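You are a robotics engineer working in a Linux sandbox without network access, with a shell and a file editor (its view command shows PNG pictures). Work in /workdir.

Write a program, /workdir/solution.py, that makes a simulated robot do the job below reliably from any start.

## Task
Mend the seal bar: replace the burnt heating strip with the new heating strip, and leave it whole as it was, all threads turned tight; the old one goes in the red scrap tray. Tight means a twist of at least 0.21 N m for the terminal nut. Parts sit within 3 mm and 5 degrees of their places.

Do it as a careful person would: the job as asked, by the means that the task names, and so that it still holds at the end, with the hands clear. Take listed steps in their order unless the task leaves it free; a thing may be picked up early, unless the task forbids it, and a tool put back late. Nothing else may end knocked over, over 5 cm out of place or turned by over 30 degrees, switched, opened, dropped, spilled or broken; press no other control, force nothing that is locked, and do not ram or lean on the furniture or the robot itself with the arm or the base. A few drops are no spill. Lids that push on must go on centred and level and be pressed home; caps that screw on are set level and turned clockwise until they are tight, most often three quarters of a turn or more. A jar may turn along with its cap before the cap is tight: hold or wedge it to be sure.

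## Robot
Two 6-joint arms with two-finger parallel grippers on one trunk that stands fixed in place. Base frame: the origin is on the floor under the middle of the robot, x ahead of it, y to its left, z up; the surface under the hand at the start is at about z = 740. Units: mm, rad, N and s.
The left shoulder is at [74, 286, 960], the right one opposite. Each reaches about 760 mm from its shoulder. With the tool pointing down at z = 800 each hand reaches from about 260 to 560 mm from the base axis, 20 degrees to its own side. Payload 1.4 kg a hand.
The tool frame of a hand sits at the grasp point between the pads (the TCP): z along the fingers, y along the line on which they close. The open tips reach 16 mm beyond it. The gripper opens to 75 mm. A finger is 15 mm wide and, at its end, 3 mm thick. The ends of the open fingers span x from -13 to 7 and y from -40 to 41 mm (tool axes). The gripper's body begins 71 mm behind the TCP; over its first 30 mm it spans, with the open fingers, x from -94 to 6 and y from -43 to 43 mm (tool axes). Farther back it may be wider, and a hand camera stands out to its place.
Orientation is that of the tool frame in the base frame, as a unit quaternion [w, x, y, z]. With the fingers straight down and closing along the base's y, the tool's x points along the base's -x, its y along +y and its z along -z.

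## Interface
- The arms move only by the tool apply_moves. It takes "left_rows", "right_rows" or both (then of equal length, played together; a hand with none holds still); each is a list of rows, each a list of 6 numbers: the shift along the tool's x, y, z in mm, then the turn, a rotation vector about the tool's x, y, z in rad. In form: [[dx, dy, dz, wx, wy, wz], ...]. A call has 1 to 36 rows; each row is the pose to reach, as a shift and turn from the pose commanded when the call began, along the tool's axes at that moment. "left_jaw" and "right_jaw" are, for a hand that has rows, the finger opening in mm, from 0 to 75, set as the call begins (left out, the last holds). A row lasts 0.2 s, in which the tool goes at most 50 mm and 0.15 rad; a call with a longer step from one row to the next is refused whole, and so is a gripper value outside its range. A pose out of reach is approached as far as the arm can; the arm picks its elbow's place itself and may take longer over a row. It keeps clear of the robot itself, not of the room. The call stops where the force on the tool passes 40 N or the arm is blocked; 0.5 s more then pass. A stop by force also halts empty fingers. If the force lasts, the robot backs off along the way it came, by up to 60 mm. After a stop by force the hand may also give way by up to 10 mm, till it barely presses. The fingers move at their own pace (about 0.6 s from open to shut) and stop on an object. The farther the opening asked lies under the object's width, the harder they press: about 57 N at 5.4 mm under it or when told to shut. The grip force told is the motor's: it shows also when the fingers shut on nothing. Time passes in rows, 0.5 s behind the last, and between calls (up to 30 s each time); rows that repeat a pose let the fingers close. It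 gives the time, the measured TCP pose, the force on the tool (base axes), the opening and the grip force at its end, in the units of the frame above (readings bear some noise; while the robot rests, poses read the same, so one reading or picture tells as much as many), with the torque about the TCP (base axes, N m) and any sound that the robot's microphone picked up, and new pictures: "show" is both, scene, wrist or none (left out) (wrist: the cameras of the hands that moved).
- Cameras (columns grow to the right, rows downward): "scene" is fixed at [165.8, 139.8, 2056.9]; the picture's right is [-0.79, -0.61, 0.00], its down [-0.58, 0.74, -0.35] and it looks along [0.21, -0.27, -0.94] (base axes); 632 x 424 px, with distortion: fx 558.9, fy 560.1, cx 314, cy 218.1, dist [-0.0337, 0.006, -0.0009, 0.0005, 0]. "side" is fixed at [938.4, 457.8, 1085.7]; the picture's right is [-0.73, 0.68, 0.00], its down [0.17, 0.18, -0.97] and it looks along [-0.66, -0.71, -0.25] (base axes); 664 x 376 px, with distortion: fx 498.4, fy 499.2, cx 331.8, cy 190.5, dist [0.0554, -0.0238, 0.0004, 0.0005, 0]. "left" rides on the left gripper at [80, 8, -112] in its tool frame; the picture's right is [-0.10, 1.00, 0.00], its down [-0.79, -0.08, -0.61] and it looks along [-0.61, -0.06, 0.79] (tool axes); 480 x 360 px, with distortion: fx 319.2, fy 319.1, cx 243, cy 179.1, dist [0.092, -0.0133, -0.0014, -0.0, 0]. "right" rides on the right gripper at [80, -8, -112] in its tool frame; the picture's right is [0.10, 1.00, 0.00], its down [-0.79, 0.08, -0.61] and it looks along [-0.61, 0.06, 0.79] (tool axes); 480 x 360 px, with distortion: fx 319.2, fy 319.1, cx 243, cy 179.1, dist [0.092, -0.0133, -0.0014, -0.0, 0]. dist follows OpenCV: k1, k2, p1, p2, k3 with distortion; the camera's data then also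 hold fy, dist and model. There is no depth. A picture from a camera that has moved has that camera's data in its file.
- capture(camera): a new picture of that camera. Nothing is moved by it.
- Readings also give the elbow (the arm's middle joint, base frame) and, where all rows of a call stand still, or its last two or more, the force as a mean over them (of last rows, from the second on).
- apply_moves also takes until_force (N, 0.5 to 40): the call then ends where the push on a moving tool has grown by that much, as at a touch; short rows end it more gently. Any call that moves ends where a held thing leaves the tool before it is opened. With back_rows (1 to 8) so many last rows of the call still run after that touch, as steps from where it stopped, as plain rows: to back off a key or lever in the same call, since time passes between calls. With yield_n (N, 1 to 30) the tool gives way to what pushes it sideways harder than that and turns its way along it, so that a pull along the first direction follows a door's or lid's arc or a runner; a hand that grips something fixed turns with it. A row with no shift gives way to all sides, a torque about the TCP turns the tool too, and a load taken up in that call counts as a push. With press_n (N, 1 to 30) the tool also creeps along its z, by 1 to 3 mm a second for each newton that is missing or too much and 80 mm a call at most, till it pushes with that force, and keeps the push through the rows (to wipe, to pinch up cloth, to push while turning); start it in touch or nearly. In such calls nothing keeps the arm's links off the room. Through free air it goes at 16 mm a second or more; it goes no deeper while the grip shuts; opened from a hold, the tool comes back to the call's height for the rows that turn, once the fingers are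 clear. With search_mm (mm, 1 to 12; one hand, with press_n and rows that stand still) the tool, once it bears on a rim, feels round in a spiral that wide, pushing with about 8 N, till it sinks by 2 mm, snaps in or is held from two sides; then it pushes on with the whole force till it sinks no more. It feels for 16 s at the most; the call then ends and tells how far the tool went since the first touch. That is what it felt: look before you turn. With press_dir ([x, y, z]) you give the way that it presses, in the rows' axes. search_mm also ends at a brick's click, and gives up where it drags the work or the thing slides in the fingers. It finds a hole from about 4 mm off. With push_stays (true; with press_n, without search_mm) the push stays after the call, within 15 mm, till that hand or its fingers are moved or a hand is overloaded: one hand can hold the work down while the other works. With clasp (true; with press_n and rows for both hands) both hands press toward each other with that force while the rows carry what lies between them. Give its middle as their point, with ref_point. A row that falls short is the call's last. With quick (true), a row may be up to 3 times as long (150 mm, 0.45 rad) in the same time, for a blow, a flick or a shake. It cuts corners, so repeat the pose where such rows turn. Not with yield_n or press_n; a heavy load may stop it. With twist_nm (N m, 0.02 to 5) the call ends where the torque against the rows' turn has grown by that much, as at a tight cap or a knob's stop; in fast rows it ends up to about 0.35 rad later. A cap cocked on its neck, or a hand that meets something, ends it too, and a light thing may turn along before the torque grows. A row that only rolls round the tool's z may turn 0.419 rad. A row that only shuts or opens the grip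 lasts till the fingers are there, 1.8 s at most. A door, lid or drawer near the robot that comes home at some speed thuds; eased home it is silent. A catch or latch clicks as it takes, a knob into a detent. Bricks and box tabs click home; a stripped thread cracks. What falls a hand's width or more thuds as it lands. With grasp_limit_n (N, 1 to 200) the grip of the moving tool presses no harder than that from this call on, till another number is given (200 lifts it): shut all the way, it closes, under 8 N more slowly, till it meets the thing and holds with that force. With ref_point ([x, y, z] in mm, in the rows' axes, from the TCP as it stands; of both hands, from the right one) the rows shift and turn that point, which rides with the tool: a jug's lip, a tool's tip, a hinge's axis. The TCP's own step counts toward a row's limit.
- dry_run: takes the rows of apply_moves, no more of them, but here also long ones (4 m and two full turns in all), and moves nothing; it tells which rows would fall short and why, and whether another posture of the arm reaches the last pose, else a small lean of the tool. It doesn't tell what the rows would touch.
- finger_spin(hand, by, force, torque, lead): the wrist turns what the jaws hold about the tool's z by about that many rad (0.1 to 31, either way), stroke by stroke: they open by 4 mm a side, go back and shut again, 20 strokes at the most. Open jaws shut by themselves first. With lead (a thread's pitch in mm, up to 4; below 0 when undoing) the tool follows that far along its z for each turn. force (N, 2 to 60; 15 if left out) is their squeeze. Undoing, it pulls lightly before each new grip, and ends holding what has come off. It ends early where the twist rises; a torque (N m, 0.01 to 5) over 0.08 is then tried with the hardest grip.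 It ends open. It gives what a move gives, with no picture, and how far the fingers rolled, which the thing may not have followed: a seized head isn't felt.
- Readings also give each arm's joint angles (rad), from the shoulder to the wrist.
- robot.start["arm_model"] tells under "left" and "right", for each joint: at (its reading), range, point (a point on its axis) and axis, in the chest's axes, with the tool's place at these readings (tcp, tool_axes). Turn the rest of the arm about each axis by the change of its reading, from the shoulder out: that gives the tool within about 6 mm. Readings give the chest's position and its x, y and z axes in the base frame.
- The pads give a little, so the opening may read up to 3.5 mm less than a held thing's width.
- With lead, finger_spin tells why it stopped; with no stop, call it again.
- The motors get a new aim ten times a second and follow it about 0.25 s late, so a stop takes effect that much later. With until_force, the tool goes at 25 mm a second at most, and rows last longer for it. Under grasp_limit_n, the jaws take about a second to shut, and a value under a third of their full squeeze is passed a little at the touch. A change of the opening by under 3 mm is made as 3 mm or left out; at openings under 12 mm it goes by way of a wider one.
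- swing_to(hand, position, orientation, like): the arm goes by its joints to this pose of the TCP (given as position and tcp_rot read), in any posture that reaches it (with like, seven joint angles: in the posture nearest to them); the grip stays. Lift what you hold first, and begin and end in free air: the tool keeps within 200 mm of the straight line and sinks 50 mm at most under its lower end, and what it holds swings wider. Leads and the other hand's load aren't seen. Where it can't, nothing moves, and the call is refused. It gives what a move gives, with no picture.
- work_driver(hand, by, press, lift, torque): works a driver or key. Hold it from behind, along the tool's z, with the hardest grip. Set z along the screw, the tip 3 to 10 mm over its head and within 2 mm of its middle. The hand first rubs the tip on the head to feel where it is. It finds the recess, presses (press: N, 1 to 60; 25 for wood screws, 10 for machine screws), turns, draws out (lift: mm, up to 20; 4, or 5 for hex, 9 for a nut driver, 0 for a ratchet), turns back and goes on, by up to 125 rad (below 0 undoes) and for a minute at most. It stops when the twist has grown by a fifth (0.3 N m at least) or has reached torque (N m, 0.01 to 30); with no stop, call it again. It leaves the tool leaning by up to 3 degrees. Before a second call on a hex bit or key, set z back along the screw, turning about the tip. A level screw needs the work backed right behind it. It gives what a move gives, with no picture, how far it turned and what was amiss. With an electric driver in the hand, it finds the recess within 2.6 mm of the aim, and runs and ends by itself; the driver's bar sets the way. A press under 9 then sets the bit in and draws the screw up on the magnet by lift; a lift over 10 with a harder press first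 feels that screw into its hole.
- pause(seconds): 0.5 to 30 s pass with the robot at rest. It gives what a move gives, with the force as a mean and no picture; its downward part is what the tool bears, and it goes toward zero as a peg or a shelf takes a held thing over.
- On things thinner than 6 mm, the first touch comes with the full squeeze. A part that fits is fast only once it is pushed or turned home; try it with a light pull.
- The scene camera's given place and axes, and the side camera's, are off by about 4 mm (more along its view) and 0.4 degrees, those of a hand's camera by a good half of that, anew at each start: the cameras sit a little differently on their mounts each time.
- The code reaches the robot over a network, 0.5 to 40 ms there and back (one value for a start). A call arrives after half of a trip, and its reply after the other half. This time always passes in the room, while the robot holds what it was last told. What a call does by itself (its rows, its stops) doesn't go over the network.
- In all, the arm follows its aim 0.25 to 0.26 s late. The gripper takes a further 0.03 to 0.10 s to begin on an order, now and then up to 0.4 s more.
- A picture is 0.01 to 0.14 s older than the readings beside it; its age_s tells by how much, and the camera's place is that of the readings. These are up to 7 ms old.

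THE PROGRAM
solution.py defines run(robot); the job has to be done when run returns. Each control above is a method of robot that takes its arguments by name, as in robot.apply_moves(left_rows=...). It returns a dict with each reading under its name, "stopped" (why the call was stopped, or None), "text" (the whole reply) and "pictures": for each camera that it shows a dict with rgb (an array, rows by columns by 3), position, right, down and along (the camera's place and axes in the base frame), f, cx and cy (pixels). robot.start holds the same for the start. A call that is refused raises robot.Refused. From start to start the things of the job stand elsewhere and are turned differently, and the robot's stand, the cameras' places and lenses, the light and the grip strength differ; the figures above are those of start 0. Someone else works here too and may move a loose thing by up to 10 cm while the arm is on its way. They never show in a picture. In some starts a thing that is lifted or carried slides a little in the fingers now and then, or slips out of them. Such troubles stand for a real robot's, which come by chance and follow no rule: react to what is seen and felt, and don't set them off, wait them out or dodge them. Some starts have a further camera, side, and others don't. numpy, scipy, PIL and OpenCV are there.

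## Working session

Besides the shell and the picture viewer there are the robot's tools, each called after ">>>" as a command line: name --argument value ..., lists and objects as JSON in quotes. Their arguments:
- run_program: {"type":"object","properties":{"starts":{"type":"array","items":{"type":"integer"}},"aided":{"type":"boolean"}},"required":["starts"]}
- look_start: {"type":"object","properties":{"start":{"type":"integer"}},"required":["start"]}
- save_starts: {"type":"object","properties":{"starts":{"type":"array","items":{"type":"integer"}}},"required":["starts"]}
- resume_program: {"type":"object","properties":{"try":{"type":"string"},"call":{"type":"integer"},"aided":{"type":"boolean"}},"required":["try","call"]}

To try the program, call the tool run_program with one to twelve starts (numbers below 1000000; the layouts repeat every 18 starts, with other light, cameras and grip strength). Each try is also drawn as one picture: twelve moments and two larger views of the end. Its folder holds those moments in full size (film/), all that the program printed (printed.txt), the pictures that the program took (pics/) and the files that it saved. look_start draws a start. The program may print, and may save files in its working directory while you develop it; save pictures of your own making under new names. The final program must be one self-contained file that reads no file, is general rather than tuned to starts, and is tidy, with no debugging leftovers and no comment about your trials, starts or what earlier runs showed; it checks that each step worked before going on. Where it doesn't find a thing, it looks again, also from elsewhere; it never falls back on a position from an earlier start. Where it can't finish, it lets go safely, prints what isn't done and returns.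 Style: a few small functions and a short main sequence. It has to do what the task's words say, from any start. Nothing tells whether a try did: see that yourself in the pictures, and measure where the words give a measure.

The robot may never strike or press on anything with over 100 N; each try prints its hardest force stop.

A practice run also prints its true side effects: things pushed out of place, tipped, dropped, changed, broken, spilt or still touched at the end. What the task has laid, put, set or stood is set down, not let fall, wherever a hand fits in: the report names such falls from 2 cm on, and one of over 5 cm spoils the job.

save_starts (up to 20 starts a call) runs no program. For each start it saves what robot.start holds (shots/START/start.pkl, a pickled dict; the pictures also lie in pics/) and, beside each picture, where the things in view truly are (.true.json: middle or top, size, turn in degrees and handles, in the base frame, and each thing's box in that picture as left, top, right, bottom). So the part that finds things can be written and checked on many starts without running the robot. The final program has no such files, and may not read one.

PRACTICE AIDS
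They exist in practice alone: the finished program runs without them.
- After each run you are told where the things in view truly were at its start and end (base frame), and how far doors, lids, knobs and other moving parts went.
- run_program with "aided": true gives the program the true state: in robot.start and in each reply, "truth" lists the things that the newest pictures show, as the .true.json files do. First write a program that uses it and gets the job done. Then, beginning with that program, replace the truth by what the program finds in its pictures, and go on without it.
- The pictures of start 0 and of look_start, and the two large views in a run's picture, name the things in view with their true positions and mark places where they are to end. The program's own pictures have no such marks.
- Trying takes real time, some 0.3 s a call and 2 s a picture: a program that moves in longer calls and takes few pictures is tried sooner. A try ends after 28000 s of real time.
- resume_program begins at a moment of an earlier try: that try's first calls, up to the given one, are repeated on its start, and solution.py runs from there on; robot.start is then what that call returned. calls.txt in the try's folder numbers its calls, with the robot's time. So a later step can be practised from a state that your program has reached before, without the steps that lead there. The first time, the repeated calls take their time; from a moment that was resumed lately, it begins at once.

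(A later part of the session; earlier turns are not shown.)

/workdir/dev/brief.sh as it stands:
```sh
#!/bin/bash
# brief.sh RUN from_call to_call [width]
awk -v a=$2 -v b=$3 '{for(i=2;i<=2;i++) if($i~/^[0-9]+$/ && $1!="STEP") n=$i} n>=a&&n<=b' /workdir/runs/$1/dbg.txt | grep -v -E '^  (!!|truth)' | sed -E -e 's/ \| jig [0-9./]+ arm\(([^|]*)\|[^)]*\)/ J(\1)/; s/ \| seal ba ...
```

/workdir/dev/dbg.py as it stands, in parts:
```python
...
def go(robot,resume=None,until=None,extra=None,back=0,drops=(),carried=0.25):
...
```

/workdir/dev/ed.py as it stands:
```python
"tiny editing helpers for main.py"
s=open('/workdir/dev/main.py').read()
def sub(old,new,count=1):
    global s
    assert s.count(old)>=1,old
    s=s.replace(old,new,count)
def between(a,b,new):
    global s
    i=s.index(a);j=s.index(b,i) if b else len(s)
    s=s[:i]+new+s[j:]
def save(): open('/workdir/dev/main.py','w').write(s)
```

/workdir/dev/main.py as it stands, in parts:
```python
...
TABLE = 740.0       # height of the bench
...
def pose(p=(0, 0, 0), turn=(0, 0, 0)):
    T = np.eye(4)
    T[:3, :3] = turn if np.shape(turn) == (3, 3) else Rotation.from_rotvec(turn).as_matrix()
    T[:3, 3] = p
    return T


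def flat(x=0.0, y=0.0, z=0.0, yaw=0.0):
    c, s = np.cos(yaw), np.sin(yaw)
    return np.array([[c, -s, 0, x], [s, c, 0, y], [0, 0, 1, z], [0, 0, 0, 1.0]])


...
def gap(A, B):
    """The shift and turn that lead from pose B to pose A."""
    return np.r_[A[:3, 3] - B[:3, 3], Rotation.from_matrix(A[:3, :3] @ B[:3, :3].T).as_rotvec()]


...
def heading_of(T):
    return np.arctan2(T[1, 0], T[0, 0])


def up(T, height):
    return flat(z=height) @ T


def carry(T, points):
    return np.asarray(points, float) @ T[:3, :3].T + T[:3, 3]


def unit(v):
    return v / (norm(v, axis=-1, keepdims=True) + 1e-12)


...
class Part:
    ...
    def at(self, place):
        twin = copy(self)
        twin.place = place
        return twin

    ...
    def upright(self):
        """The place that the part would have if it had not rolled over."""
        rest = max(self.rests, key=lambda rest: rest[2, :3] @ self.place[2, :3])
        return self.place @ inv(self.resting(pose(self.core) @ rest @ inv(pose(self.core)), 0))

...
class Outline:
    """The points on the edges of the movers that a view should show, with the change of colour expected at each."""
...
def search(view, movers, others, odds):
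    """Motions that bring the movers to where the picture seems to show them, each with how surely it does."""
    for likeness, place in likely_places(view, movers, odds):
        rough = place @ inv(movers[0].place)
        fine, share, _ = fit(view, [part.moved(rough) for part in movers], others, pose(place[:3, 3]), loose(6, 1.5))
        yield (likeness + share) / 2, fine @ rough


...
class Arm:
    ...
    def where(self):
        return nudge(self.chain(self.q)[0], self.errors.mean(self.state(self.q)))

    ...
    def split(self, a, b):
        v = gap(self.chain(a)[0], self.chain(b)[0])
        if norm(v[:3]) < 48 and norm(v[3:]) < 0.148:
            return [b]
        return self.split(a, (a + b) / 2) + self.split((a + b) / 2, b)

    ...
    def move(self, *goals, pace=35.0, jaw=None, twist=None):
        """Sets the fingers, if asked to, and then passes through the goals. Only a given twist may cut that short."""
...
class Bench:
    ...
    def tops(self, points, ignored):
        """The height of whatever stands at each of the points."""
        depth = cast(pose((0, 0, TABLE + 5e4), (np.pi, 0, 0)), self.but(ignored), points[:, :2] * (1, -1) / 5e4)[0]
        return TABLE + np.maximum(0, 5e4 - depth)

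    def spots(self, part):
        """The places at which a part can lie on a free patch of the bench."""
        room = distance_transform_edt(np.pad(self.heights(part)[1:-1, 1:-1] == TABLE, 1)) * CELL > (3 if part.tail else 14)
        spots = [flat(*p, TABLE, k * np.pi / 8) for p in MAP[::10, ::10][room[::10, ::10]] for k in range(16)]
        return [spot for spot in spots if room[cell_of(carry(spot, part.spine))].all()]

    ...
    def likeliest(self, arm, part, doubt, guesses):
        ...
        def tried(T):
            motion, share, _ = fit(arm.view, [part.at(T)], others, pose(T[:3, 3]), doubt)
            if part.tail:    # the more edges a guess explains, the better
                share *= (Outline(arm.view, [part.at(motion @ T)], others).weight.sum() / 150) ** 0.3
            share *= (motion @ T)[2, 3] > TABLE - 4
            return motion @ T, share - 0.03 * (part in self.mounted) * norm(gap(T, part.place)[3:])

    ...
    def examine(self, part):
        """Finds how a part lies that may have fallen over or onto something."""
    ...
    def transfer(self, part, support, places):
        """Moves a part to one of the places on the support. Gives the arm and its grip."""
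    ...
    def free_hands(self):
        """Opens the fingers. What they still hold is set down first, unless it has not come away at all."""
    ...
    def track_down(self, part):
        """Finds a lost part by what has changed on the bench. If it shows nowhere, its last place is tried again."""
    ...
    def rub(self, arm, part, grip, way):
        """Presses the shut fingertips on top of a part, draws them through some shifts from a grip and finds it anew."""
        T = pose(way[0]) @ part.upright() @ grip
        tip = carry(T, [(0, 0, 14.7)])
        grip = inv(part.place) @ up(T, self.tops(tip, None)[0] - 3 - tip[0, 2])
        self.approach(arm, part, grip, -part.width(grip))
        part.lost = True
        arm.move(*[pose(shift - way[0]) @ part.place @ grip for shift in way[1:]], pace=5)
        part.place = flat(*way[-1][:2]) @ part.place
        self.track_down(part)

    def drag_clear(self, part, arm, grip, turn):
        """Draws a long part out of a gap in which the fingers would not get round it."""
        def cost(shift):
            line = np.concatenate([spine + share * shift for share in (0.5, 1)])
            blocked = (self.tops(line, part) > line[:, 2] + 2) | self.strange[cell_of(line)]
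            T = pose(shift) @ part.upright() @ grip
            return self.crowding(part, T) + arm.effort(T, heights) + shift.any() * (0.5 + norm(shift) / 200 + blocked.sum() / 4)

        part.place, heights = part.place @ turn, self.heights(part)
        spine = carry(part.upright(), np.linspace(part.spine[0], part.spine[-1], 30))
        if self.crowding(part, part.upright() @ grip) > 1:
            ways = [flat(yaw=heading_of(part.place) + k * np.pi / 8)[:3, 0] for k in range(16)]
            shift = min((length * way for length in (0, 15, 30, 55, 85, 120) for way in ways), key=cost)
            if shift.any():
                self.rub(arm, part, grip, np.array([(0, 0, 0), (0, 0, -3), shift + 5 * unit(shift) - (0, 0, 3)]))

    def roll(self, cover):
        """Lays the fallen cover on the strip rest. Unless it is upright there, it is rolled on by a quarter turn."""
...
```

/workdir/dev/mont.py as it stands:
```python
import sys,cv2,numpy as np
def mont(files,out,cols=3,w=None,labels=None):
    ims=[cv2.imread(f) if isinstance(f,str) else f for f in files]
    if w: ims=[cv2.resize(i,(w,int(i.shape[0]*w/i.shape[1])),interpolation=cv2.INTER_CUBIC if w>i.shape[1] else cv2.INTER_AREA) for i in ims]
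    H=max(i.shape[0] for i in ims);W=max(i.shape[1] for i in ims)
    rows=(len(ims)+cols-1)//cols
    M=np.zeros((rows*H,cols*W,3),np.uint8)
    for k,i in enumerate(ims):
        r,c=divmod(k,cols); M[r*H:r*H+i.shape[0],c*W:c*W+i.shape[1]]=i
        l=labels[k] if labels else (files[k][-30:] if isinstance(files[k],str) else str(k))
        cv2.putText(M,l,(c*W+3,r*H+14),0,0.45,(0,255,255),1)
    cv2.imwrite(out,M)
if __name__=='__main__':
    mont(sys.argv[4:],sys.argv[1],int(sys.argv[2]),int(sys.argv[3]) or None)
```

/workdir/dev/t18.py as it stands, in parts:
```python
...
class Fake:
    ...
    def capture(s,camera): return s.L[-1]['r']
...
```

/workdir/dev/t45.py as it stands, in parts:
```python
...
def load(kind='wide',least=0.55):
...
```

>>> run_program --starts '[568,1823,560,564,574,571]' --aided true

```text
start 568: the program ran to its end; ended at 1855 s after 801 calls; force stops 0; side effects: none; picture: runs/062_start568/film.png
truly, at the start (base frame, mm): new heating strip middle [484.0, 61.0, 756.0], turned -90.0 degrees; non-stick cover middle [406.0, -35.0, 775.0], turned -90.0 degrees; end clamp middle [406.0, 115.0, 787.0], turned -90.0 degrees; end clamp middle [406.0, -185.0, 787.0], turned 90.0 degrees; terminal nut middle [406.0, 123.0, 802.0], turned -90.0 degrees; terminal nut middle [406.0, -193.0, 802.0], turned -90.0 degrees; scrap top [296.0, -76.0, 744.0], turned -90.0 degrees; red scrap tray middle [296.0, -76.0, 752.0], turned -90.0 degrees; seal bar middle [406.0, -35.0, 775.0], turned -90.0 degrees; strip rest middle [509.0, 61.0, 747.0], turned -90.0 degrees; dash type block middle [297.0, -498.0, 761.0], turned -90.0 degrees; leaflet middle [721.0, -132.0, 873.0], turned -95.0 degrees; figure six type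 block middle [363.0, -498.0, 761.0], turned -90.0 degrees
truly, at the end (base frame, mm): new heating strip middle [406.0, -35.0, 778.0], turned -90.0 degrees; non-stick cover middle [512.0, 54.0, 762.0], turned -91.0 degrees; end clamp middle [509.0, -256.0, 747.0], turned -135.0 degrees; end clamp middle [296.0, 178.0, 747.0], turned 112.0 degrees; terminal nut middle [362.0, 198.0, 748.0], turned -128.0 degrees; terminal nut middle [486.0, -192.0, 748.0], turned 119.0 degrees; burnt heating strip middle [294.0, -75.0, 746.0], turned -90.0 degrees; scrap top [295.0, -76.0, 744.0], turned -90.0 degrees; strip rest middle [534.0, 70.0, 747.0], turned -77.0 degrees; seal bar middle [406.0, -35.0, 775.0], turned -90.0 degrees; dash type block middle [297.0, -498.0, 761.0], turned -90.0 degrees; red scrap tray middle [295.0, -76.0, 752.0], turned -90.0 degrees; slash type block middle [297.0, -548.0, 761.0], turned -90.0 degrees; frame nut middle [266.0, -635.0, 748.0], turned 90.0 degrees; figure six type block middle [363.0, -498.0, 761.0], turned -90.0 degrees; slash type block middle [363.0, -548.0, 761.0], turned -90.0 degrees
dropped
the fingers missed the cover
dropped
the fingers missed the burnt strip
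the burnt strip is not seen at its place
the fingers missed the burnt strip
the new strip is not seen at its place
dropped
dropped
the cover is not seen at its place
the fingers missed the cover
the cover does not go down
the right arm cannot reach its goal
the left arm cannot reach its goal
the left arm cannot reach its goal
neither arm can move the cover
FAILED Mishap('giving up after 8 attempts')

start 1823: the program ran to its end; ended at 2203 s after 961 calls; force stops 0; side effects: sb strip is still touched; sb cover is still touched; picture: runs/062_start1823/film.png
truly, at the start (base frame, mm): new heating strip middle [436.0, 105.0, 756.0], turned -92.0 degrees; non-stick cover middle [356.0, 115.0, 775.0], turned -90.0 degrees; end clamp middle [356.0, 266.0, 787.0], turned -90.0 degrees; end clamp middle [356.0, -35.0, 787.0], turned 90.0 degrees; terminal nut middle [356.0, 273.0, 802.0], turned -90.0 degrees; terminal nut middle [356.0, -43.0, 802.0], turned -90.0 degrees; scrap top [238.0, -4.0, 744.0], turned -79.0 degrees; red scrap tray middle [238.0, -4.0, 752.0], turned -79.0 degrees; seal bar middle [356.0, 115.0, 775.0], turned -90.0 degrees; strip rest middle [461.0, 104.0, 747.0], turned -92.0 degrees; dash type block middle [247.0, -348.0, 761.0], turned -90.0 degrees; figure six type block middle [313.0, -348.0, 761.0], turned -90.0 degrees; leaflet middle [659.0, 156.0, 873.0], turned -89.0 degrees; figure eight type block middle [379.0, -348.0, 761.0], turned -90.0 degrees; type tray middle [346.0, -373.0, 746.0], turned -90.0 degrees; figure seven type block middle [445.0, -348.0, 761.0], turned -90.0 degrees
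truly, at the end (base frame, mm): new heating strip middle [356.0, 116.0, 778.0], turned -90.0 degrees; non-stick cover middle [351.0, 113.0, 792.0], turned -90.0 degrees; end clamp middle [263.0, 221.0, 747.0], turned -113.0 degrees; end clamp middle [481.0, -100.0, 747.0], turned 23.0 degrees; terminal nut middle [443.0, 316.0, 748.0], turned -135.0 degrees; terminal nut middle [356.0, -134.0, 748.0], turned -156.0 degrees; burnt heating strip middle [238.0, -3.0, 746.0], turned -80.0 degrees; scrap top [238.0, -4.0, 744.0], turned -79.0 degrees; red scrap tray middle [238.0, -4.0, 752.0], turned -79.0 degrees; seal bar middle [356.0, 116.0, 775.0], turned -90.0 degrees; strip rest middle [459.0, 106.0, 747.0], turned -94.0 degrees; figure eight type block middle [379.0, -348.0, 761.0], turned -90.0 degrees; figure six type block middle [313.0, -348.0, 761.0], turned -90.0 degrees; leaflet middle [659.0, 156.0, 873.0], turned -89.0 degrees; figure seven type block middle [445.0, -348.0, 761.0], turned -90.0 degrees; dash type block middle [247.0, -348.0, 761.0], turned -90.0 degrees
dropped
dropped
the fingers missed the burnt strip
the fingers missed the burnt strip
dropped
dropped
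the cover lies the wrong way up
the cover is not seen at its place
the fingers missed the cover
the fingers missed the cover
the right arm cannot reach its goal
the cover does not go on
the cover does not go on
FAILED Mishap('giving up after 8 attempts')

start 560: the program ran to its end; ended at 1542 s after 662 calls; force stops 0; side effects: none; picture: runs/062_start560/film.png
truly, at the start (base frame, mm): new heating strip middle [434.0, -194.0, 756.0], turned -136.0 degrees; non-stick cover middle [368.0, -135.0, 775.0], turned -135.0 degrees; end clamp middle [475.0, -29.0, 787.0], turned -135.0 degrees; end clamp middle [262.0, -242.0, 787.0], turned 45.0 degrees; terminal nut middle [480.0, -23.0, 802.0], turned -135.0 degrees; terminal nut middle [257.0, -247.0, 802.0], turned -135.0 degrees; burnt heating strip middle [368.0, -135.0, 778.0], turned -135.0 degrees; scrap top [300.0, -38.0, 744.0], turned -140.0 degrees; seal bar middle [368.0, -135.0, 775.0], turned -135.0 degrees; red scrap tray middle [300.0, -38.0, 752.0], turned -140.0 degrees; strip rest middle [452.0, -212.0, 747.0], turned -136.0 degrees; leaflet middle [638.0, -306.0, 873.0], turned -145.0 degrees; figure eight type block middle [57.0, -479.0, 761.0], turned -135.0 degrees; figure seven type block middle [104.0, -525.0, 761.0], turned -135.0 degrees; type tray middle [16.0, -473.0, 746.0], turned -135.0 degrees; figure four type block middle [68.0, -561.0, 761.0], turned -135.0 degrees
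truly, at the end (base frame, mm): new heating strip middle [368.0, -135.0, 778.0], turned -135.0 degrees; non-stick cover middle [368.0, -135.0, 775.0], turned 45.0 degrees; end clamp middle [343.0, -509.0, 747.0], turned 134.0 degrees; end clamp middle [296.0, -372.0, 747.0], turned -67.0 degrees; terminal nut middle [503.0, 82.0, 748.0], turned -179.0 degrees; terminal nut middle [263.0, -446.0, 748.0], turned 82.0 degrees; burnt heating strip middle [303.0, -43.0, 746.0], turned -140.0 degrees; scrap top [303.0, -42.0, 744.0], turned -141.0 degrees; figure eight type block middle [57.0, -479.0, 761.0], turned -135.0 degrees; figure two type block middle [22.0, -514.0, 761.0], turned -135.0 degrees; figure seven type block middle [104.0, -525.0, 761.0], turned -135.0 degrees; figure four type block middle [68.0, -561.0, 761.0], turned -135.0 degrees; type tray middle [16.0, -473.0, 746.0], turned -135.0 degrees; type holder middle [-169.0, -658.0, 761.0], turned -135.0 degrees; clamp frame middle [-67.0, -761.0, 750.0], turned -135.0 degrees; red scrap tray middle [303.0, -42.0, 752.0], turned -141.0 degrees
dropped
dropped
dropped
the fingers do not get down to the new strip
dropped
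the fingers missed the cover
the fingers missed the cover
the fingers missed the cover

start 564: the program ran to its end; ended at 1143 s after 521 calls; force stops 0; side effects: none; picture: runs/062_start564/film.png
truly, at the start (base frame, mm): new heating strip middle [537.0, -245.0, 756.0], turned -132.0 degrees; non-stick cover middle [510.0, -135.0, 775.0], turned -135.0 degrees; end clamp middle [616.0, -29.0, 787.0], turned -135.0 degrees; end clamp middle [403.0, -242.0, 787.0], turned 45.0 degrees; terminal nut middle [622.0, -23.0, 802.0], turned -135.0 degrees; terminal nut middle [398.0, -247.0, 802.0], turned -135.0 degrees; scrap top [457.0, 7.0, 744.0], turned -137.0 degrees; seal bar middle [510.0, -135.0, 775.0], turned -135.0 degrees; strip rest middle [556.0, -261.0, 747.0], turned -132.0 degrees; red scrap tray middle [457.0, 7.0, 752.0], turned -137.0 degrees; figure six type block middle [152.0, -432.0, 761.0], turned -135.0 degrees; dash type block middle [105.0, -385.0, 761.0], turned -135.0 degrees; figure eight type block middle [199.0, -479.0, 761.0], turned -135.0 degrees; type tray middle [158.0, -473.0, 746.0], turned -135.0 degrees; figure seven type block middle [245.0, -525.0, 761.0], turned -135.0 degrees; slash type block middle [117.0, -467.0, 761.0], turned -135.0 degrees
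truly, at the end (base frame, mm): new heating strip middle [509.0, -135.0, 778.0], turned -135.0 degrees; non-stick cover middle [509.0, -135.0, 775.0], turned -135.0 degrees; end clamp middle [422.0, -464.0, 747.0], turned 158.0 degrees; end clamp middle [337.0, -404.0, 747.0], turned -23.0 degrees; terminal nut middle [394.0, -404.0, 748.0], turned 69.0 degrees; terminal nut middle [361.0, -342.0, 748.0], turned 176.0 degrees; burnt heating strip middle [458.0, 6.0, 746.0], turned -137.0 degrees; scrap top [459.0, 5.0, 744.0], turned -136.0 degrees; slash type block middle [117.0, -467.0, 761.0], turned -135.0 degrees; figure two type block middle [163.0, -514.0, 761.0], turned -135.0 degrees; figure six type block middle [152.0, -432.0, 761.0], turned -135.0 degrees; dash type block middle [105.0, -385.0, 761.0], turned -135.0 degrees; figure eight type block middle [199.0, -479.0, 761.0], turned -135.0 degrees; type tray middle [158.0, -473.0, 746.0], turned -135.0 degrees; figure four type block middle [210.0, -561.0, 761.0], turned -135.0 degrees; figure seven type block middle [245.0, -525.0, 761.0], turned -135.0 degrees
dropped
dropped
dropped
dropped
the fingers missed the cover

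start 574: the program ran to its end; ended at 891 s after 401 calls; force stops 0; side effects: none; picture: runs/062_start574/film.png
truly, at the start (base frame, mm): new heating strip middle [479.0, -227.0, 756.0], turned -141.0 degrees; non-stick cover middle [368.0, -206.0, 775.0], turned -135.0 degrees; end clamp middle [475.0, -99.0, 787.0], turned -135.0 degrees; end clamp middle [262.0, -312.0, 787.0], turned 45.0 degrees; terminal nut middle [480.0, -94.0, 802.0], turned -135.0 degrees; terminal nut middle [257.0, -317.0, 802.0], turned -135.0 degrees; scrap top [359.0, -60.0, 744.0], turned -137.0 degrees; red scrap tray middle [359.0, -60.0, 752.0], turned -137.0 degrees; seal bar middle [368.0, -206.0, 775.0], turned -135.0 degrees; strip rest middle [495.0, -247.0, 747.0], turned -141.0 degrees; leaflet middle [519.0, -480.0, 873.0], turned -136.0 degrees; figure seven type block middle [104.0, -596.0, 761.0], turned -135.0 degrees
truly, at the end (base frame, mm): 
stopped in row 8 (right hand): the held thing left the tool; the commanded pose is now the measured one
dropped
dropped
the new strip is not seen at its place
dropped
dropped

start 571: the program ran to its end; ended at 1595 s after 727 calls; force stops 0; side effects: none; picture: runs/062_start571/film.png
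truly, at the start (base frame, mm): new heating strip middle [494.0, -194.0, 756.0], turned -137.0 degrees; non-stick cover middle [439.0, -135.0, 775.0], turned -135.0 degrees; end clamp middle [546.0, -29.0, 787.0], turned -135.0 degrees; end clamp middle [333.0, -242.0, 787.0], turned 45.0 degrees; terminal nut middle [551.0, -23.0, 802.0], turned -135.0 degrees; terminal nut middle [327.0, -247.0, 802.0], turned -135.0 degrees; burnt heating strip middle [439.0, -135.0, 778.0], turned -135.0 degrees; scrap top [316.0, -110.0, 744.0], turned -131.0 degrees; red scrap tray middle [316.0, -110.0, 752.0], turned -131.0 degrees; seal bar middle [439.0, -135.0, 775.0], turned -135.0 degrees; strip rest middle [511.0, -213.0, 747.0], turned -137.0 degrees; figure eight type block middle [128.0, -479.0, 761.0], turned -135.0 degrees; figure seven type block middle [175.0, -525.0, 761.0], turned -135.0 degrees; leaflet middle [601.0, -418.0, 873.0], turned -125.0 degrees; type tray middle [87.0, -473.0, 746.0], turned -135.0 degrees; figure two type block middle [93.0, -514.0, 761.0], turned -135.0 degrees
truly, at the end (base frame, mm): new heating strip middle [440.0, -136.0, 778.0], turned -135.0 degrees; non-stick cover middle [439.0, -137.0, 775.0], turned -135.0 degrees; end clamp middle [405.0, -365.0, 747.0], turned 159.0 degrees; end clamp middle [297.0, -341.0, 747.0], turned -23.0 degrees; terminal nut middle [351.0, -368.0, 748.0], turned 88.0 degrees; terminal nut middle [320.0, -427.0, 748.0], turned 153.0 degrees; burnt heating strip middle [317.0, -107.0, 746.0], turned -131.0 degrees; scrap top [316.0, -109.0, 744.0], turned -131.0 degrees; figure two type block middle [93.0, -514.0, 761.0], turned -135.0 degrees; slash type block middle [46.0, -467.0,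 761.0], turned -135.0 degrees; figure eight type block middle [128.0, -479.0, 761.0], turned -135.0 degrees; type tray middle [87.0, -473.0, 746.0], turned -135.0 degrees; figure four type block middle [139.0, -561.0, 761.0], turned -135.0 degrees; figure seven type block middle [175.0, -525.0, 761.0], turned -135.0 degrees; type holder middle [-98.0, -658.0, 761.0], turned -135.0 degrees; clamp frame middle [4.0, -761.0, 750.0], turned -135.0 degrees
dropped
dropped
the burnt strip is not seen at its place
dropped
the fingers missed the cover
the fingers missed the cover
dropped
the cover is not seen at its place
the fingers missed the cover
the fingers missed the cover
```

```bash
cd /workdir/runs; cat > ../dev/story.py <<'E'
"compact story of the mishaps: story.py RUN [from_step [to_step]]"
import sys,re
run=sys.argv[1];a=int((sys.argv+[0])[2]);b=int(sys.argv[3]) if len(sys.argv)>3 else 99
k=0;out=[];prev=''
for l in open(f'/workdir/runs/{run}/dbg.txt'):
    w=l.split()
    if not w: continue
    if w[0]=='STEP': k=int(w[1]);o='\nS%d'%k
    elif w[0]=='DROP': o='DROP'
    elif w[0]=='MISHAP': o='' if w[2]=='dropped' or 'cost<' in l else '!%s:%s'%(w[1],'unseen' if 'not seen' in l else 'missed' if 'missed' in l else 'left' if 'left the' in l else 'force' if 'force' in l else ' '.join(w[3:-1])[-22:])+(('<'+w[-1].split('<')[1]) if 'not seen' in l or 'reach' in l else '')
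    elif w[0]=='drag': v=re.findall(r'\[([^]]*)\]',l);o='%s%s(%s)'%('DRAG' if not any(map(float,v[0].split())) else 'ROLL',w[1],','.join('%.0f'%float(x) for x in v[1].split()[:2]))
    elif w[0]=='tumble': o='TUMBLE'
    elif w[0]=='pin':
        m=re.search(r'\| [a-z ]+ ([\d.]+)[^[]*\[([^]]*)\] yaw (\S+) z-axis \[([^]]*)\] ?(astray)?',l);t=re.search(r"\[([\d., -]+)\], ([\d.-]+), (\d+)\)",l)
        import math
        o='%s[%s t%.0f%s %s|%s]'%(w[1],','.join('%.0f'%float(x) for x in m[2].split()),math.degrees(math.acos(min(1,max(-1,float(m[4].split()[2])/100)))),'a'*bool(m[5]),m[1][1:],(','.join('%.0f'%float(x) for x in t[1].split(','))+' t'+t[3]) if t else '')
        if prev=='pin' and a<=k<=b: out.pop()
    else: continue
    prev=w[0]
    if a<=k<=b and o: out.append(o)
print(run,' '.join(out))
E
for r in 062_*; do python ../dev/story.py $r 5 8; done
```

```text
062_start1823 
S5 DROP 228[501,108,756 t180 .68|486,107,762 t180] 
S6 DROP 250[316,37,740 t0 .51|312,34,744 t167] DRAG250(-8,18) 264[316,51,740 t0 .81|] !270:missed 281[317,53,740 t0 .73|312,50,742 t180] DRAG281(-14,32) 299[314,83,740 t0 .78|] !307:missed 316[315,80,740 t0 .73|] DRAG316(-14,14) 330[310,92,740 t0 .88|] 
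S7 DROP 372[442,106,745 t23a .96|433,104,756 t0] 
S8 DROP 446[473,108,759 t180 .77|461,107,762 t180] ROLL446(-36,1) 487[473,103,759 t180 .76|] ROLL487(-36,1) 527[474,102,759 t180 .74|] ROLL527(-36,2) 565[469,106,770 t180 .75|] ROLL565(36,-1) 603[472,104,756 t180a .67|461,108,762 t180] ROLL603(-37,2) 617[447,110,773 t158a .67|447,107,765 t90] !617: lies the wrong way up 655[484,91,754 t90 .79|461,92,765 t90] ROLL655(34,-0) 694[466,108,770 t180 .75|461,104,762 t180] ROLL694(36,-1) 731[475,109,743 t0 .80|461,108,762 t180] !733:unseen<examine 741[474,116,759 t180 .75|461,108,762 t180] !749:missed 758[469,110,759 t180 .79|] !764:missed 773[474,112,740 t0 .79|458,108,762 t180] DRAG773(-62,65) 788[404,182,760 t180 .79|] !798: cannot reach its goal<move 819[397,185,751 t90 .49|401,181,750 t168] DRAG819(14,14) 859[466,107,754 t0 .80|] !901:cover does not go on 918[467,108,754 t0 .86|463,107,762 t180] !961:cover does not go on !961:up after 8 attempts
062_start560 
S5 DROP 220[292,-580,756 t180 .63|] 
S6 DROP 241[328,-40,744 t0 .76|] DRAG241(-20,1) 257[320,-37,744 t0 .79|] 
S7 DROP 300[431,-181,740 t0 .72|] DRAG300(90,87) !306: down to the new strip 316[428,-184,747 t22a .96|] 
S8 DROP 385[450,-216,772 t180a .60|446,-217,762 t180] ROLL385(27,-25) 423[452,-222,759 t180 .58|440,-222,762 t180] ROLL423(26,-26) 437[444,-235,756 t20a .74|440,-226,765 t90] !443:missed 454[453,-219,760 t64a .66|447,-227,762 t180] !460:missed 494[454,-228,759 t180 .57|438,-226,762 t180] ROLL494(26,-26) 508[486,-233,750 t84a .71|458,-234,765 t90] DRAG508(1,125) 548[472,-225,754 t90 .61|450,-219,765 t90] ROLL548(24,-24) 562[444,-208,776 t42a .75|451,-215,765 t90] !568:missed 603[467,-237,754 t90 .84|449,-225,765 t90] ROLL603(23,-24) 617[480,-222,743 t0 .61|469,-222,762 t0] DRAG617(3,125) 631[504,-115,740 t0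 .70|499,-111,762 t0]
062_start564 
S5 DROP 248[572,-276,770 t180 .66|573,-279,762 t180] 
S6 DROP 
S7 DROP 303[524,-203,740 t0 .85|526,-204,742 t0] DRAG303(-1,20) 317[526,-192,740 t0 .85|528,-194,742 t0] 
S8 DROP 362[587,-286,751 t90 .78|574,-282,756 t177] !368:missed 403[556,-261,759 t180 .62|557,-260,762 t180] ROLL403(27,-24) 441[560,-260,754 t18a .60|559,-262,765 t90] ROLL441(-27,26) 479[574,-262,759 t92a .82|561,-262,765 t90] ROLL479(25,-22) 494[564,-266,754 t0 .65|568,-268,762 t0]
062_start568 
S5 DROP 205[428,-25,783 t157a .54|446,-31,750 t164] DRAG205(18,-8) 219[437,-32,753 t107a .72|454,-32,750 t169] !225:missed 256[540,55,740 t0 .53|535,50,762 t180] 
S6 DROP 280[346,-44,740 t0 .84|351,-45,742 t180] DRAG280(13,32) 294[357,-26,739 t23a .60|360,-29,742 t180] !302:missed 313[343,-47,768 t8a .75|] !319:unseen<look 328[356,-28,744 t0 .76|] !334:missed 343[357,-28,740 t0 .52|361,-30,742 t180] DRAG343(-13,32) 358[354,1,740 t0 .84|] 
S7 !382:unseen<look 390[490,63,754 t0 .82|494,60,756 t0] DROP 415[479,47,740 t0 .82|476,45,750 t3] 
S8 DROP 491[513,72,759 t180 .60|511,64,762 t180] ROLL491(36,-1) 529[515,65,765 t90 .65|511,59,765 t90] ROLL529(34,-0) 569[514,54,743 t0 .67|512,62,762 t180] !591:unseen<look 602[408,-30,791 t90 .84|408,-33,788 t180] !612:missed 621[404,-16,780 t0 .76|408,-33,788 t180] !641:cover does not go down 684[506,53,770 t180 .50|513,51,762 t180] ROLL684(-36,0) 722[488,63,772 t121a .64|511,58,762 t180] ROLL722(-36,-2) !723: cannot reach its goal<move 757[488,70,776 t123a .59|512,66,762 t180] ROLL757(-34,1) !757: cannot reach its goal<move 791[516,59,758 t67a .81|512,54,762 t180] ROLL791(34,-0) !792: cannot reach its goal<move 801[488,60,776 t123a .65|512,54,762 t180] !801:arm can move the cover !801:up after 8 attempts
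062_start571 
S5 DROP 197[479,-173,751 t90 .80|475,-177,751 t90] DRAG197(8,18) 231[536,-238,760 t24a .67|527,-232,765 t90] 
S6 DROP 251[380,-110,740 t0 .43|382,-120,744 t2] !253:unseen<examine 257[417,-94,740 t0 .56|382,-120,744 t2] !259:unseen<look 270[395,-124,740 t0 .91|382,-120,744 t2] DRAG270(40,45) 289[434,-78,740 t0 .73|425,-75,742 t0] 
S7 DROP 333[481,-171,740 t0 .91|472,-169,742 t0] DRAG333(-0,-20) 347[484,-175,740 t0 .83|475,-172,742 t0] 
S8 !377:missed 386[539,-243,761 t24a .66|531,-237,765 t90] !392:missed 404[560,-239,756 t180 .70|535,-237,762 t180] DROP 449[536,-218,743 t0 .82|516,-215,762 t180] DRAG449(44,41) 463[561,-185,745 t0a .56|546,-188,759 t177] !481:unseen<look 514[518,-216,770 t180 .68|509,-214,762 t180] ROLL514(25,-27) 552[524,-221,765 t90 .72|509,-213,765 t90] ROLL552(23,-25) 590[524,-226,765 t90 .75|508,-219,765 t90] ROLL590(23,-25) 604[521,-219,762 t22a .77|510,-217,765 t90] !610:missed 620[522,-228,760 t24a .74|514,-222,765 t90] !626:missed 659[530,-222,765 t90 .91|512,-212,765 t90] ROLL659(23,-24) 695[521,-216,754 t0 .74|511,-215,762 t0]
062_start574 
S5 !178:left DROP 203[424,-223,740 t0 .84|423,-226,748 t0] DRAG203(-15,-32) 217[423,-244,740 t0 .82|422,-246,748 t0] 
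S6 DROP 256[386,-129,740 t0 .48|385,-131,745 t170] 
S7 !278:unseen<look 286[486,-234,754 t0 .81|] DRAG286(1,20) 300[489,-227,754 t0 .82|] DROP 324[447,-220,740 t0 .82|] 
S8 DROP 369[473,-237,754 t0 .73|]
```

```bash
cd /workdir/runs; for a in "571 514" "571 552" "571 590" "571 659" "564 479" "1823 565" "1823 694" "568 684"; do set -- $a; echo "-- $a"; ../dev/brief.sh 062_start$1 $(($2+1)) $(($2+7)) 150 | grep -E "move|cover" | sed -E 's/J\([^)]*\)//; s/ M .*//'; done; python ../dev/mont.py ../view/m.jpg 4 400 062_start571/ov_556.jpg 062_start571/ov_594.jpg 062_start571/ov_663.jpg 062_start1823/ov_698.jpg
```

```text
-- 571 514
 look 516 | cover 0.53 -0.7 0.5 0.0 0.1°
 look 518 | cover 0.47 0.1 -0.1 0.0 0.2°
 move 519 r (3.2 -0.2 5.8|0.3 -0.7 -0.2) F [-1.8 0.5 2.1]
 move 520 r (-0.9 -1.4 -2.8|-0.2 0.3 -0.2) F [-3.8 0.1 -0.1]
-- 571 552
 look 554 | cover 0.64 -0.2 0.1 0.0 0.1°
 look 556 | cover 0.63 -0.0 -0.1 0.0 0.1°
 move 557 r (5.3 1.3 7.0|0.2 -1.3 0.1) F [-0.7 0.5 3.4]
 move 558 r (-0.9 -0.5 -2.6|0.1 0.0 -0.1) F [-2.5 0.7 2.4]
-- 571 590
 look 592 | cover 0.66 0.1 0.8 -0.0 -0.1°
 look 594 | cover 0.62 -0.2 0.2 0.0 0.0°
 move 595 r (4.8 1.2 6.7|0.3 -1.0 -0.2) F [0.1 0.5 3.1]
 move 596 r (-1.3 -1.2 -3.5|0.0 0.4 -0.1) F [-4.5 -0.8 1.8]
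-- 571 659
 look 661 | cover 0.76 -1.9 2.2 0.0 -0.7°
 look 663 | cover 0.73 -0.3 0.2 0.0 -0.0°
 move 664 r (2.1 0.4 6.3|0.0 -0.7 0) F [3.8 1.4 6. ]
 move 665 r (-0.5 -0.5 -1.4|0.2 -0.2 0) F [-4.4 -0.9 -0.2]
-- 564 479
 look 482 | cover 0.84 -9.3 -0.9 -0.8 -0.2° pitch 0.2
 look 484 | cover 0.60 0.6 0.4 -0.5 -0.3° pitch 0.5
 move 485 r (1.2 -2.3 8.4|-0.7 -0.0 0.1) F [2.5 0.1 4.6]
 move 486 r (-0.3 -1.3 -1.1|-0.3 -0.0 -0.1) F [-4.3 1.1 0.4]
-- 1823 565
 look 567 | cover 0.59 0.8 -0.8 0.0 -0.3°
 look 569 | cover 0.58 0.7 0.3 0.0 -0.2°
 move 570 r (0.4 -0.2 -1.3|-0.2 0.2 -0.3) F [ 0.7 -0.1 2. ]
 move 571 r (-0.2 0.3 4.3|0.3 -0.3 0) F [-5. -1.7 0.8]
-- 1823 694
 look 697 | cover 0.56 -1.1 -0.1 0.0 0.2°
 look 699 | cover 0.53 0.8 0.1 0.0 -0.5°
 move 700 r (-0.4 0.5 -0.4|0.0 0.1 0.2) F [-3.5 -1.5 1.8]
 move 701 r (0.7 0.9 3.3|0.3 -0.2 -0.1) F [-8.1 -4.6 4.7]
-- 568 684
 look 687 | cover 0.55 1.2 -1.3 0.0 -0.2°
 look 689 | cover 0.52 -1.4 6.0 0.0 0.2°
 move 690 l (3.1 -0.8 4.9|-0.0 -0.4 -0.2) F [ 0.8 -0.4 0.5]
 move 691 l (1.4 -1.6 1.6|-0.3 -0.3 -0.1) F [ 3.6 -1.3 -1. ][ WARN:0@0.018] global loadsave.cpp:275 findDecoder imread_('062_start1823/ov_698.jpg'): can't open/read file: check file path/integrity
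Traceback (most recent call last):
  File "/workdir/runs/../dev/mont.py", line 14, in <module>
    mont(sys.argv[4:],sys.argv[1],int(sys.argv[2]),int(sys.argv[3]) or None)
    ~~~~^^^^^^^^^^^^^^^^^^^^^^^^^^^^^^^^^^^^^^^^^^^^^^^^^^^^^^^^^^^^^^^^^^^^
  File "/workdir/runs/../dev/mont.py", line 4, in mont
    if w: ims=[cv2.resize(i,(w,int(i.shape[0]*w/i.shape[1])),interpolation=cv2.INTER_CUBIC if w>i.shape[1] else cv2.INTER_AREA) for i in ims]
                                   ^^^^^^^
AttributeError: 'NoneType' object has no attribute 'shape'
```

```bash
cd /workdir; cat > solution.py <<'E'
import pickle,numpy as np,cv2
def run(robot):
    rows=[l for l in pickle.load(open('/workdir/runs/062_start571/log.pkl','rb')) if l['n']==558][0]['kw']['right_rows']
    prev=np.zeros(6);ims=[]
    def shot(r):
        c=robot.capture(camera='right');ims.append(cv2.resize(c['pictures']['right']['rgb'][60:200,170:330,::-1],None,fx=2.4,fy=2.4,interpolation=cv2.INTER_CUBIC))
        print(r['right_position'],r['right_ft_force'],[(t['centre'],t['tilt']) for t in c['truth'] if 'cover' in t['name']])
    shot(robot.start)
    for row in rows:
        r=robot.apply_moves(right_rows=[(np.array(row)-prev).tolist()]);prev=np.array(row);shot(r)
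    while len(ims)%4: ims.append(ims[0]*0)
    cv2.imwrite('/workdir/view/roll.jpg',np.vstack([np.hstack(ims[i:i+4]) for i in range(0,len(ims),4)]))
E
```

```text
(no output)
```

>>> resume_program --try "062_start571" --call 557 --aided true

```text
start 571: the program ran to its end; ended at 1253 s after 21 calls; force stops 0; side effects: none; picture: runs/063_start571/film.png
truly, at the start (base frame, mm): new heating strip middle [494.0, -194.0, 756.0], turned -137.0 degrees; non-stick cover middle [439.0, -135.0, 775.0], turned -135.0 degrees; end clamp middle [546.0, -29.0, 787.0], turned -135.0 degrees; end clamp middle [333.0, -242.0, 787.0], turned 45.0 degrees; terminal nut middle [551.0, -23.0, 802.0], turned -135.0 degrees; terminal nut middle [327.0, -247.0, 802.0], turned -135.0 degrees; burnt heating strip middle [439.0, -135.0, 778.0], turned -135.0 degrees; scrap top [316.0, -110.0, 744.0], turned -131.0 degrees; red scrap tray middle [316.0, -110.0, 752.0], turned -131.0 degrees; seal bar middle [439.0, -135.0, 775.0], turned -135.0 degrees; strip rest middle [511.0, -213.0, 747.0], turned -137.0 degrees; figure eight type block middle [128.0, -479.0, 761.0], turned -135.0 degrees; figure seven type block middle [175.0, -525.0, 761.0], turned -135.0 degrees; leaflet middle [601.0, -418.0, 873.0], turned -125.0 degrees; type tray middle [87.0, -473.0, 746.0], turned -135.0 degrees; figure two type block middle [93.0, -514.0, 761.0], turned -135.0 degrees
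truly, at the end (base frame, mm): new heating strip middle [439.0, -135.0, 778.0], turned -135.0 degrees; non-stick cover middle [500.0, -196.0, 762.0], turned -139.0 degrees; end clamp middle [405.0, -365.0, 747.0], turned 159.0 degrees; end clamp middle [297.0, -341.0, 747.0], turned -23.0 degrees; terminal nut middle [351.0, -368.0, 748.0], turned 88.0 degrees; terminal nut middle [320.0, -427.0, 748.0], turned 153.0 degrees; burnt heating strip middle [317.0, -107.0, 746.0], turned -131.0 degrees; scrap top [316.0, -109.0, 744.0], turned -131.0 degrees; strip rest middle [521.0, -223.0, 747.0], turned -136.0 degrees; seal bar middle [439.0, -136.0, 775.0], turned -135.0 degrees; leaflet middle [601.0, -418.0, 873.0], turned -125.0 degrees; red scrap tray middle [316.0, -109.0, 752.0], turned -131.0 degrees; figure seven type block middle [175.0, -525.0, 761.0], turned -135.0 degrees; figure eight type block middle [128.0, -479.0, 761.0], turned -135.0 degrees
[487.2, -245.6, 796.1] [-1.3, -0.3, 2.8] [([513.0, -212.0, 765.0], 90)]
[488.3, -247.2, 796.2] [-0.3, -0.8, 1.3] [([514.0, -212.0, 765.0], 87)]
[490.7, -249.8, 795.6] [-3.6, -0.7, 4.6] [([515.0, -214.0, 766.0], 78)]
[492.9, -253.9, 790.6] [-2.4, 1.0, 1.0] [([513.0, -212.0, 767.0], 67)]
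[487.4, -255.0, 783.8] [-5.0, 0.2, 1.2] [([500.0, -196.0, 762.0], 180)]
[488.6, -257.2, 781.1] [-2.4, 1.1, 0.3] [([500.0, -196.0, 762.0], 180)]
[489.9, -257.9, 779.2] [-1.1, 0.2, 0.0] [([500.0, -196.0, 762.0], 180)]
[493.0, -260.9, 776.4] [-3.4, 0.3, 1.0] [([500.0, -196.0, 762.0], 180)]
[494.6, -263.5, 775.0] [-4.0, 0.7, 1.0] [([500.0, -196.0, 762.0], 180)]
[497.1, -265.9, 775.4] [-3.9, 1.0, 0.3] [([500.0, -196.0, 762.0], 180)]
[498.8, -267.6, 774.8] [-4.9, 0.8, 0.9] [([500.0, -196.0, 762.0], 180)]
```

View /workdir/view/roll.jpg

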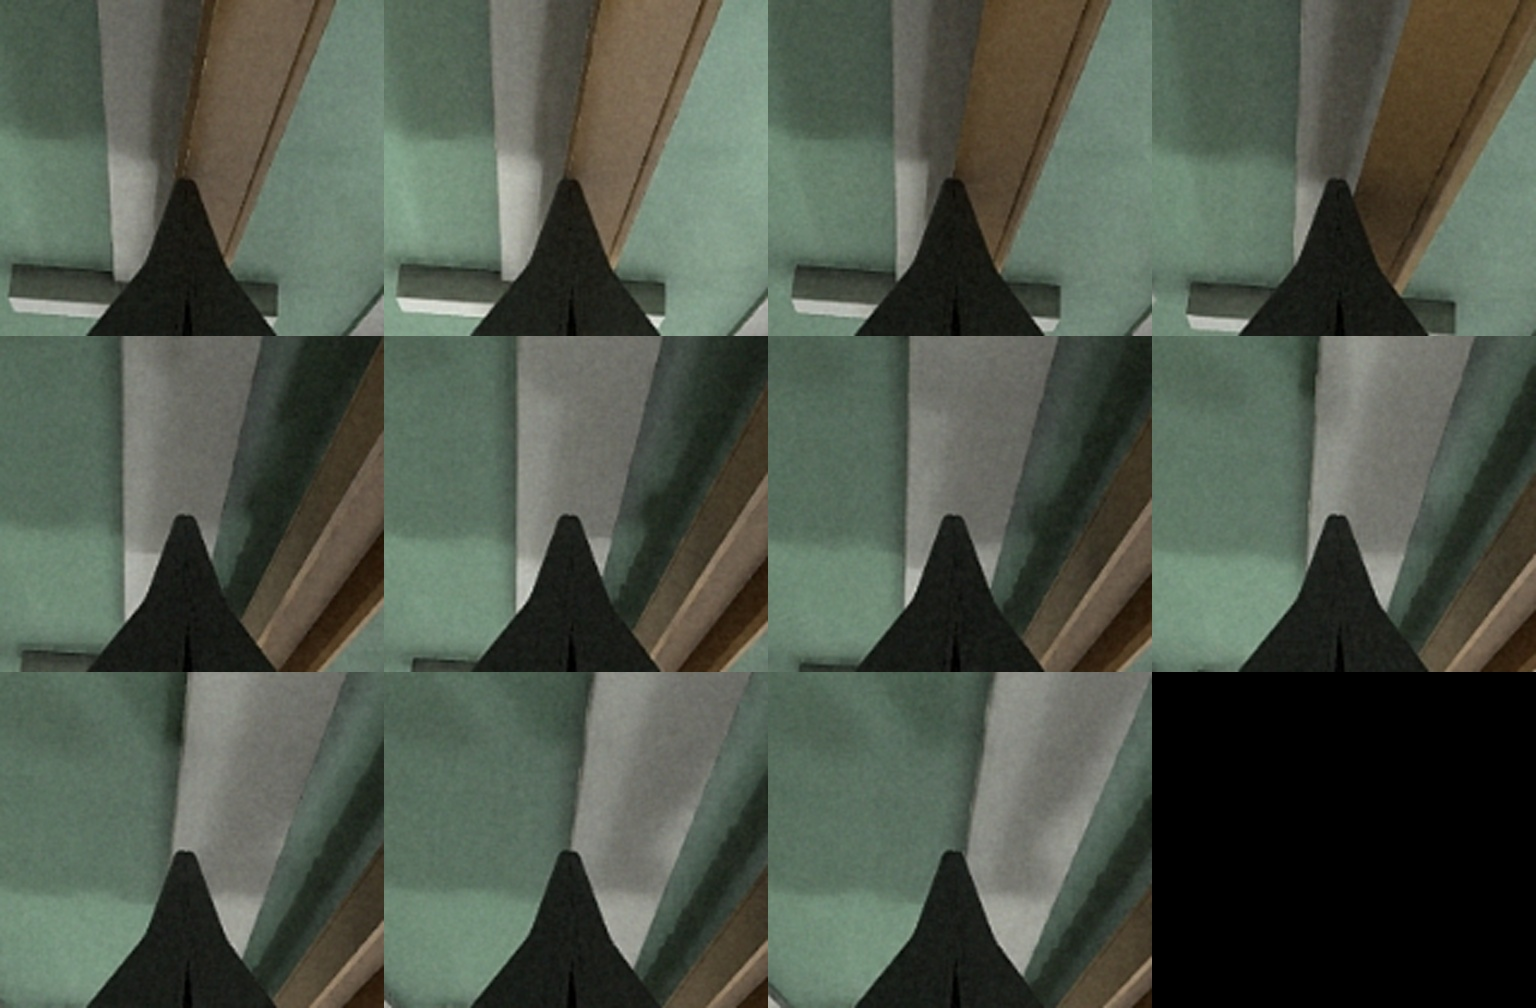

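```bash
cd /workdir/dev; python - <<'E'
from ed import *
sub("""            if part.tail:    # the more edges a guess explains, the better
                share *= (Outline(arm.view, [part.at(motion @ T)], others).weight.sum() / 150) ** 0.3
            share *= (motion @ T)[2, 3] > TABLE - 4
""","""            if part.tail:    # the more edges a guess explains, the better; it should neither float nor sink in
                share *= (Outline(arm.view, [part.at(motion @ T)], others).weight.sum() / 150) ** 0.3
                share -= np.clip(abs(self.hover(part, motion @ T)) / 35 - 0.05, 0, 0.25)
""")
sub("""    def spots(self, part):""",'''    def hover(self, part, place):
        """How far a long part would float over the things under it."""
        line = carry(place, np.linspace(part.spine[0], part.spine[-1], 30) + part.core)
        aside = flat(yaw=heading_of(place))[:3, 1] * 0.42 * part.span[1]
        floor = np.minimum(self.tops(line + aside, part), self.tops(line - aside, part))
        return (line[:, 2] - floor).min() - norm(part.span[1:] * place[2, 1:3]) / 2

    def spots(self, part):''')
sub("""        arm.move(*[pose(shift - way[0]) @ part.place @ grip for shift in way[1:]], pace=5)
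""","""        touch = up(part.place @ grip, gap(arm.where(), part.place @ grip)[2])
        arm.move(*[pose(shift - way[0]) @ touch for shift in way[1:]], pace=5)
""")
sub("up(T, self.tops(tip, None)[0] - 3 - tip[0, 2])","up(T, self.tops(tip, None)[0] - 1 - tip[0, 2])")
sub("np.array([(0, 0, 0), (0, 0, -3), shift + 5 * unit(shift) - (0, 0, 3)])","np.array([(0, 0, 0), (0, 0, -7), shift + 5 * unit(shift) - (0, 0, 7)])")
save()
E
ls ../runs/062_start571 | grep ck_ | tr '\n' ' '
cat > rollx.py <<'E'
import dbg
from dbg import *
def truth(B):
    for cam in ('right','left','scene'):
        t=[t for t in dbg.R.capture(camera=cam)['truth'] if 'cover' in t['name']]
        if t: return t[0]['tilt']
def exp(params):
    def extra(B):
        c=B.cover
        for inside,press,curve,step in params:
            try:
                if c.lost: B.track_down(c)
                off=carry(inv(B.rest.place),carry(c.upright(),c.spine))
                if np.abs(off[:,1]).max()>14 or abs(off[3,0])>12 or c.astray or 'arm' not in locals():
                    arm,grip=B.transfer(c,B.rest,[up(t,14) for t in c.turns]);B.examine(c)
                c.place=max((c.place@t for t in c.turns),key=lambda T:T[:3,0]@arm.where()[:3,0]*-1)
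                side=unit(c.place[:3,:3]@(0,1,-1)*(1,1,0));t0=truth(B);est=np.degrees(np.arccos(np.clip(c.place[2,2],-1,1)))
                if abs(c.place[2,2])>.7 and side@(B.rest.place-c.place)[:3,3]<0: side=-side
                edge=norm(c.span*(side@c.place[:3,:3]))/2-(inside if c.place[2,2]>-.7 else 1.5)
                B.rub(arm,c,grip,[side*edge]+[side*(edge+s)-(0,0,press+min(s*s/curve,11)) for s in np.arange(0,28,step)])
                print((inside,press,curve,step),'true',t0,'->',truth(B),'est %.0f -> %.0f'%(est,np.degrees(np.arccos(np.clip(c.place[2,2],-1,1)))),'a'*int(c.astray))
            except Mishap as e:
                print(e);B.free_hands();c.lost=True
    return extra
E
cat > ../solution.py <<'E'
import sys
sys.path.insert(0,'/workdir/dev')
import dbg,rollx,glob
def run(robot):
    dbg.go(robot,resume=('062_start571',371),until=8,extra=rollx.exp([(2.5,1.5,45,3)]*8+[(3.5,1.5,25,4.9)]*8))
E
```

```text
ck_141.pkl ck_158.pkl ck_175.pkl ck_231.pkl ck_311.pkl ck_371.pkl ck_726.pkl ck_78.pkl ck_9.pkl 
```

>>> resume_program --try "062_start571" --call 371 --aided true

```text
start 571: the program ran to its end; ended at 1685 s after 456 calls; force stops 0; side effects: none; picture: runs/064_start571/film.png
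truly, at the start (base frame, mm): new heating strip middle [494.0, -194.0, 756.0], turned -137.0 degrees; non-stick cover middle [439.0, -135.0, 775.0], turned -135.0 degrees; end clamp middle [546.0, -29.0, 787.0], turned -135.0 degrees; end clamp middle [333.0, -242.0, 787.0], turned 45.0 degrees; terminal nut middle [551.0, -23.0, 802.0], turned -135.0 degrees; terminal nut middle [327.0, -247.0, 802.0], turned -135.0 degrees; burnt heating strip middle [439.0, -135.0, 778.0], turned -135.0 degrees; scrap top [316.0, -110.0, 744.0], turned -131.0 degrees; red scrap tray middle [316.0, -110.0, 752.0], turned -131.0 degrees; seal bar middle [439.0, -135.0, 775.0], turned -135.0 degrees; strip rest middle [511.0, -213.0, 747.0], turned -137.0 degrees; figure eight type block middle [128.0, -479.0, 761.0], turned -135.0 degrees; figure seven type block middle [175.0, -525.0, 761.0], turned -135.0 degrees; leaflet middle [601.0, -418.0, 873.0], turned -125.0 degrees; type tray middle [87.0, -473.0, 746.0], turned -135.0 degrees; figure two type block middle [93.0, -514.0, 761.0], turned -135.0 degrees
truly, at the end (base frame, mm): new heating strip middle [439.0, -135.0, 778.0], turned -135.0 degrees; non-stick cover middle [512.0, -210.0, 765.0], turned -141.0 degrees; end clamp middle [405.0, -365.0, 747.0], turned 159.0 degrees; end clamp middle [297.0, -341.0, 747.0], turned -23.0 degrees; terminal nut middle [351.0, -368.0, 748.0], turned 88.0 degrees; terminal nut middle [320.0, -427.0, 748.0], turned 153.0 degrees; burnt heating strip middle [317.0, -107.0, 746.0], turned -131.0 degrees; scrap top [316.0, -109.0, 744.0], turned -131.0 degrees; strip rest middle [516.0, -217.0, 747.0], turned -135.0 degrees; seal bar middle [439.0, -136.0, 775.0], turned -135.0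 degrees; red scrap tray middle [316.0, -109.0, 752.0], turned -131.0 degrees; leaflet middle [601.0, -418.0, 873.0], turned -125.0 degrees; figure seven type block middle [175.0, -525.0, 761.0], turned -135.0 degrees; figure eight type block middle [128.0, -479.0, 761.0], turned -135.0 degrees; type tray middle [87.0, -473.0, 746.0], turned -135.0 degrees; figure four type block middle [139.0, -561.0, 761.0], turned -135.0 degrees
the fingers missed the cover
(2.5, 1.5, 45, 3) true 90 -> 0 est 90 -> 0 
(2.5, 1.5, 45, 3) true 0 -> 90 est 0 -> 90 
(2.5, 1.5, 45, 3) true 90 -> 90 est 90 -> 90 
(2.5, 1.5, 45, 3) true 90 -> 0 est 90 -> 0 
(2.5, 1.5, 45, 3) true 0 -> 90 est 0 -> 90 
(2.5, 1.5, 45, 3) true 90 -> 0 est 90 -> 0 
(2.5, 1.5, 45, 3) true 0 -> 90 est 0 -> 90 
(3.5, 1.5, 25, 4.9) true 90 -> 0 est 90 -> 0 
(3.5, 1.5, 25, 4.9) true 0 -> 0 est 0 -> 0 
(3.5, 1.5, 25, 4.9) true 0 -> 0 est 0 -> 0 
(3.5, 1.5, 25, 4.9) true 0 -> 0 est 0 -> 0 
(3.5, 1.5, 25, 4.9) true 0 -> 90 est 0 -> 90 
(3.5, 1.5, 25, 4.9) true 90 -> 0 est 90 -> 0 
(3.5, 1.5, 25, 4.9) true 0 -> 0 est 0 -> 0 
(3.5, 1.5, 25, 4.9) true 0 -> 90 est 0 -> 90
```

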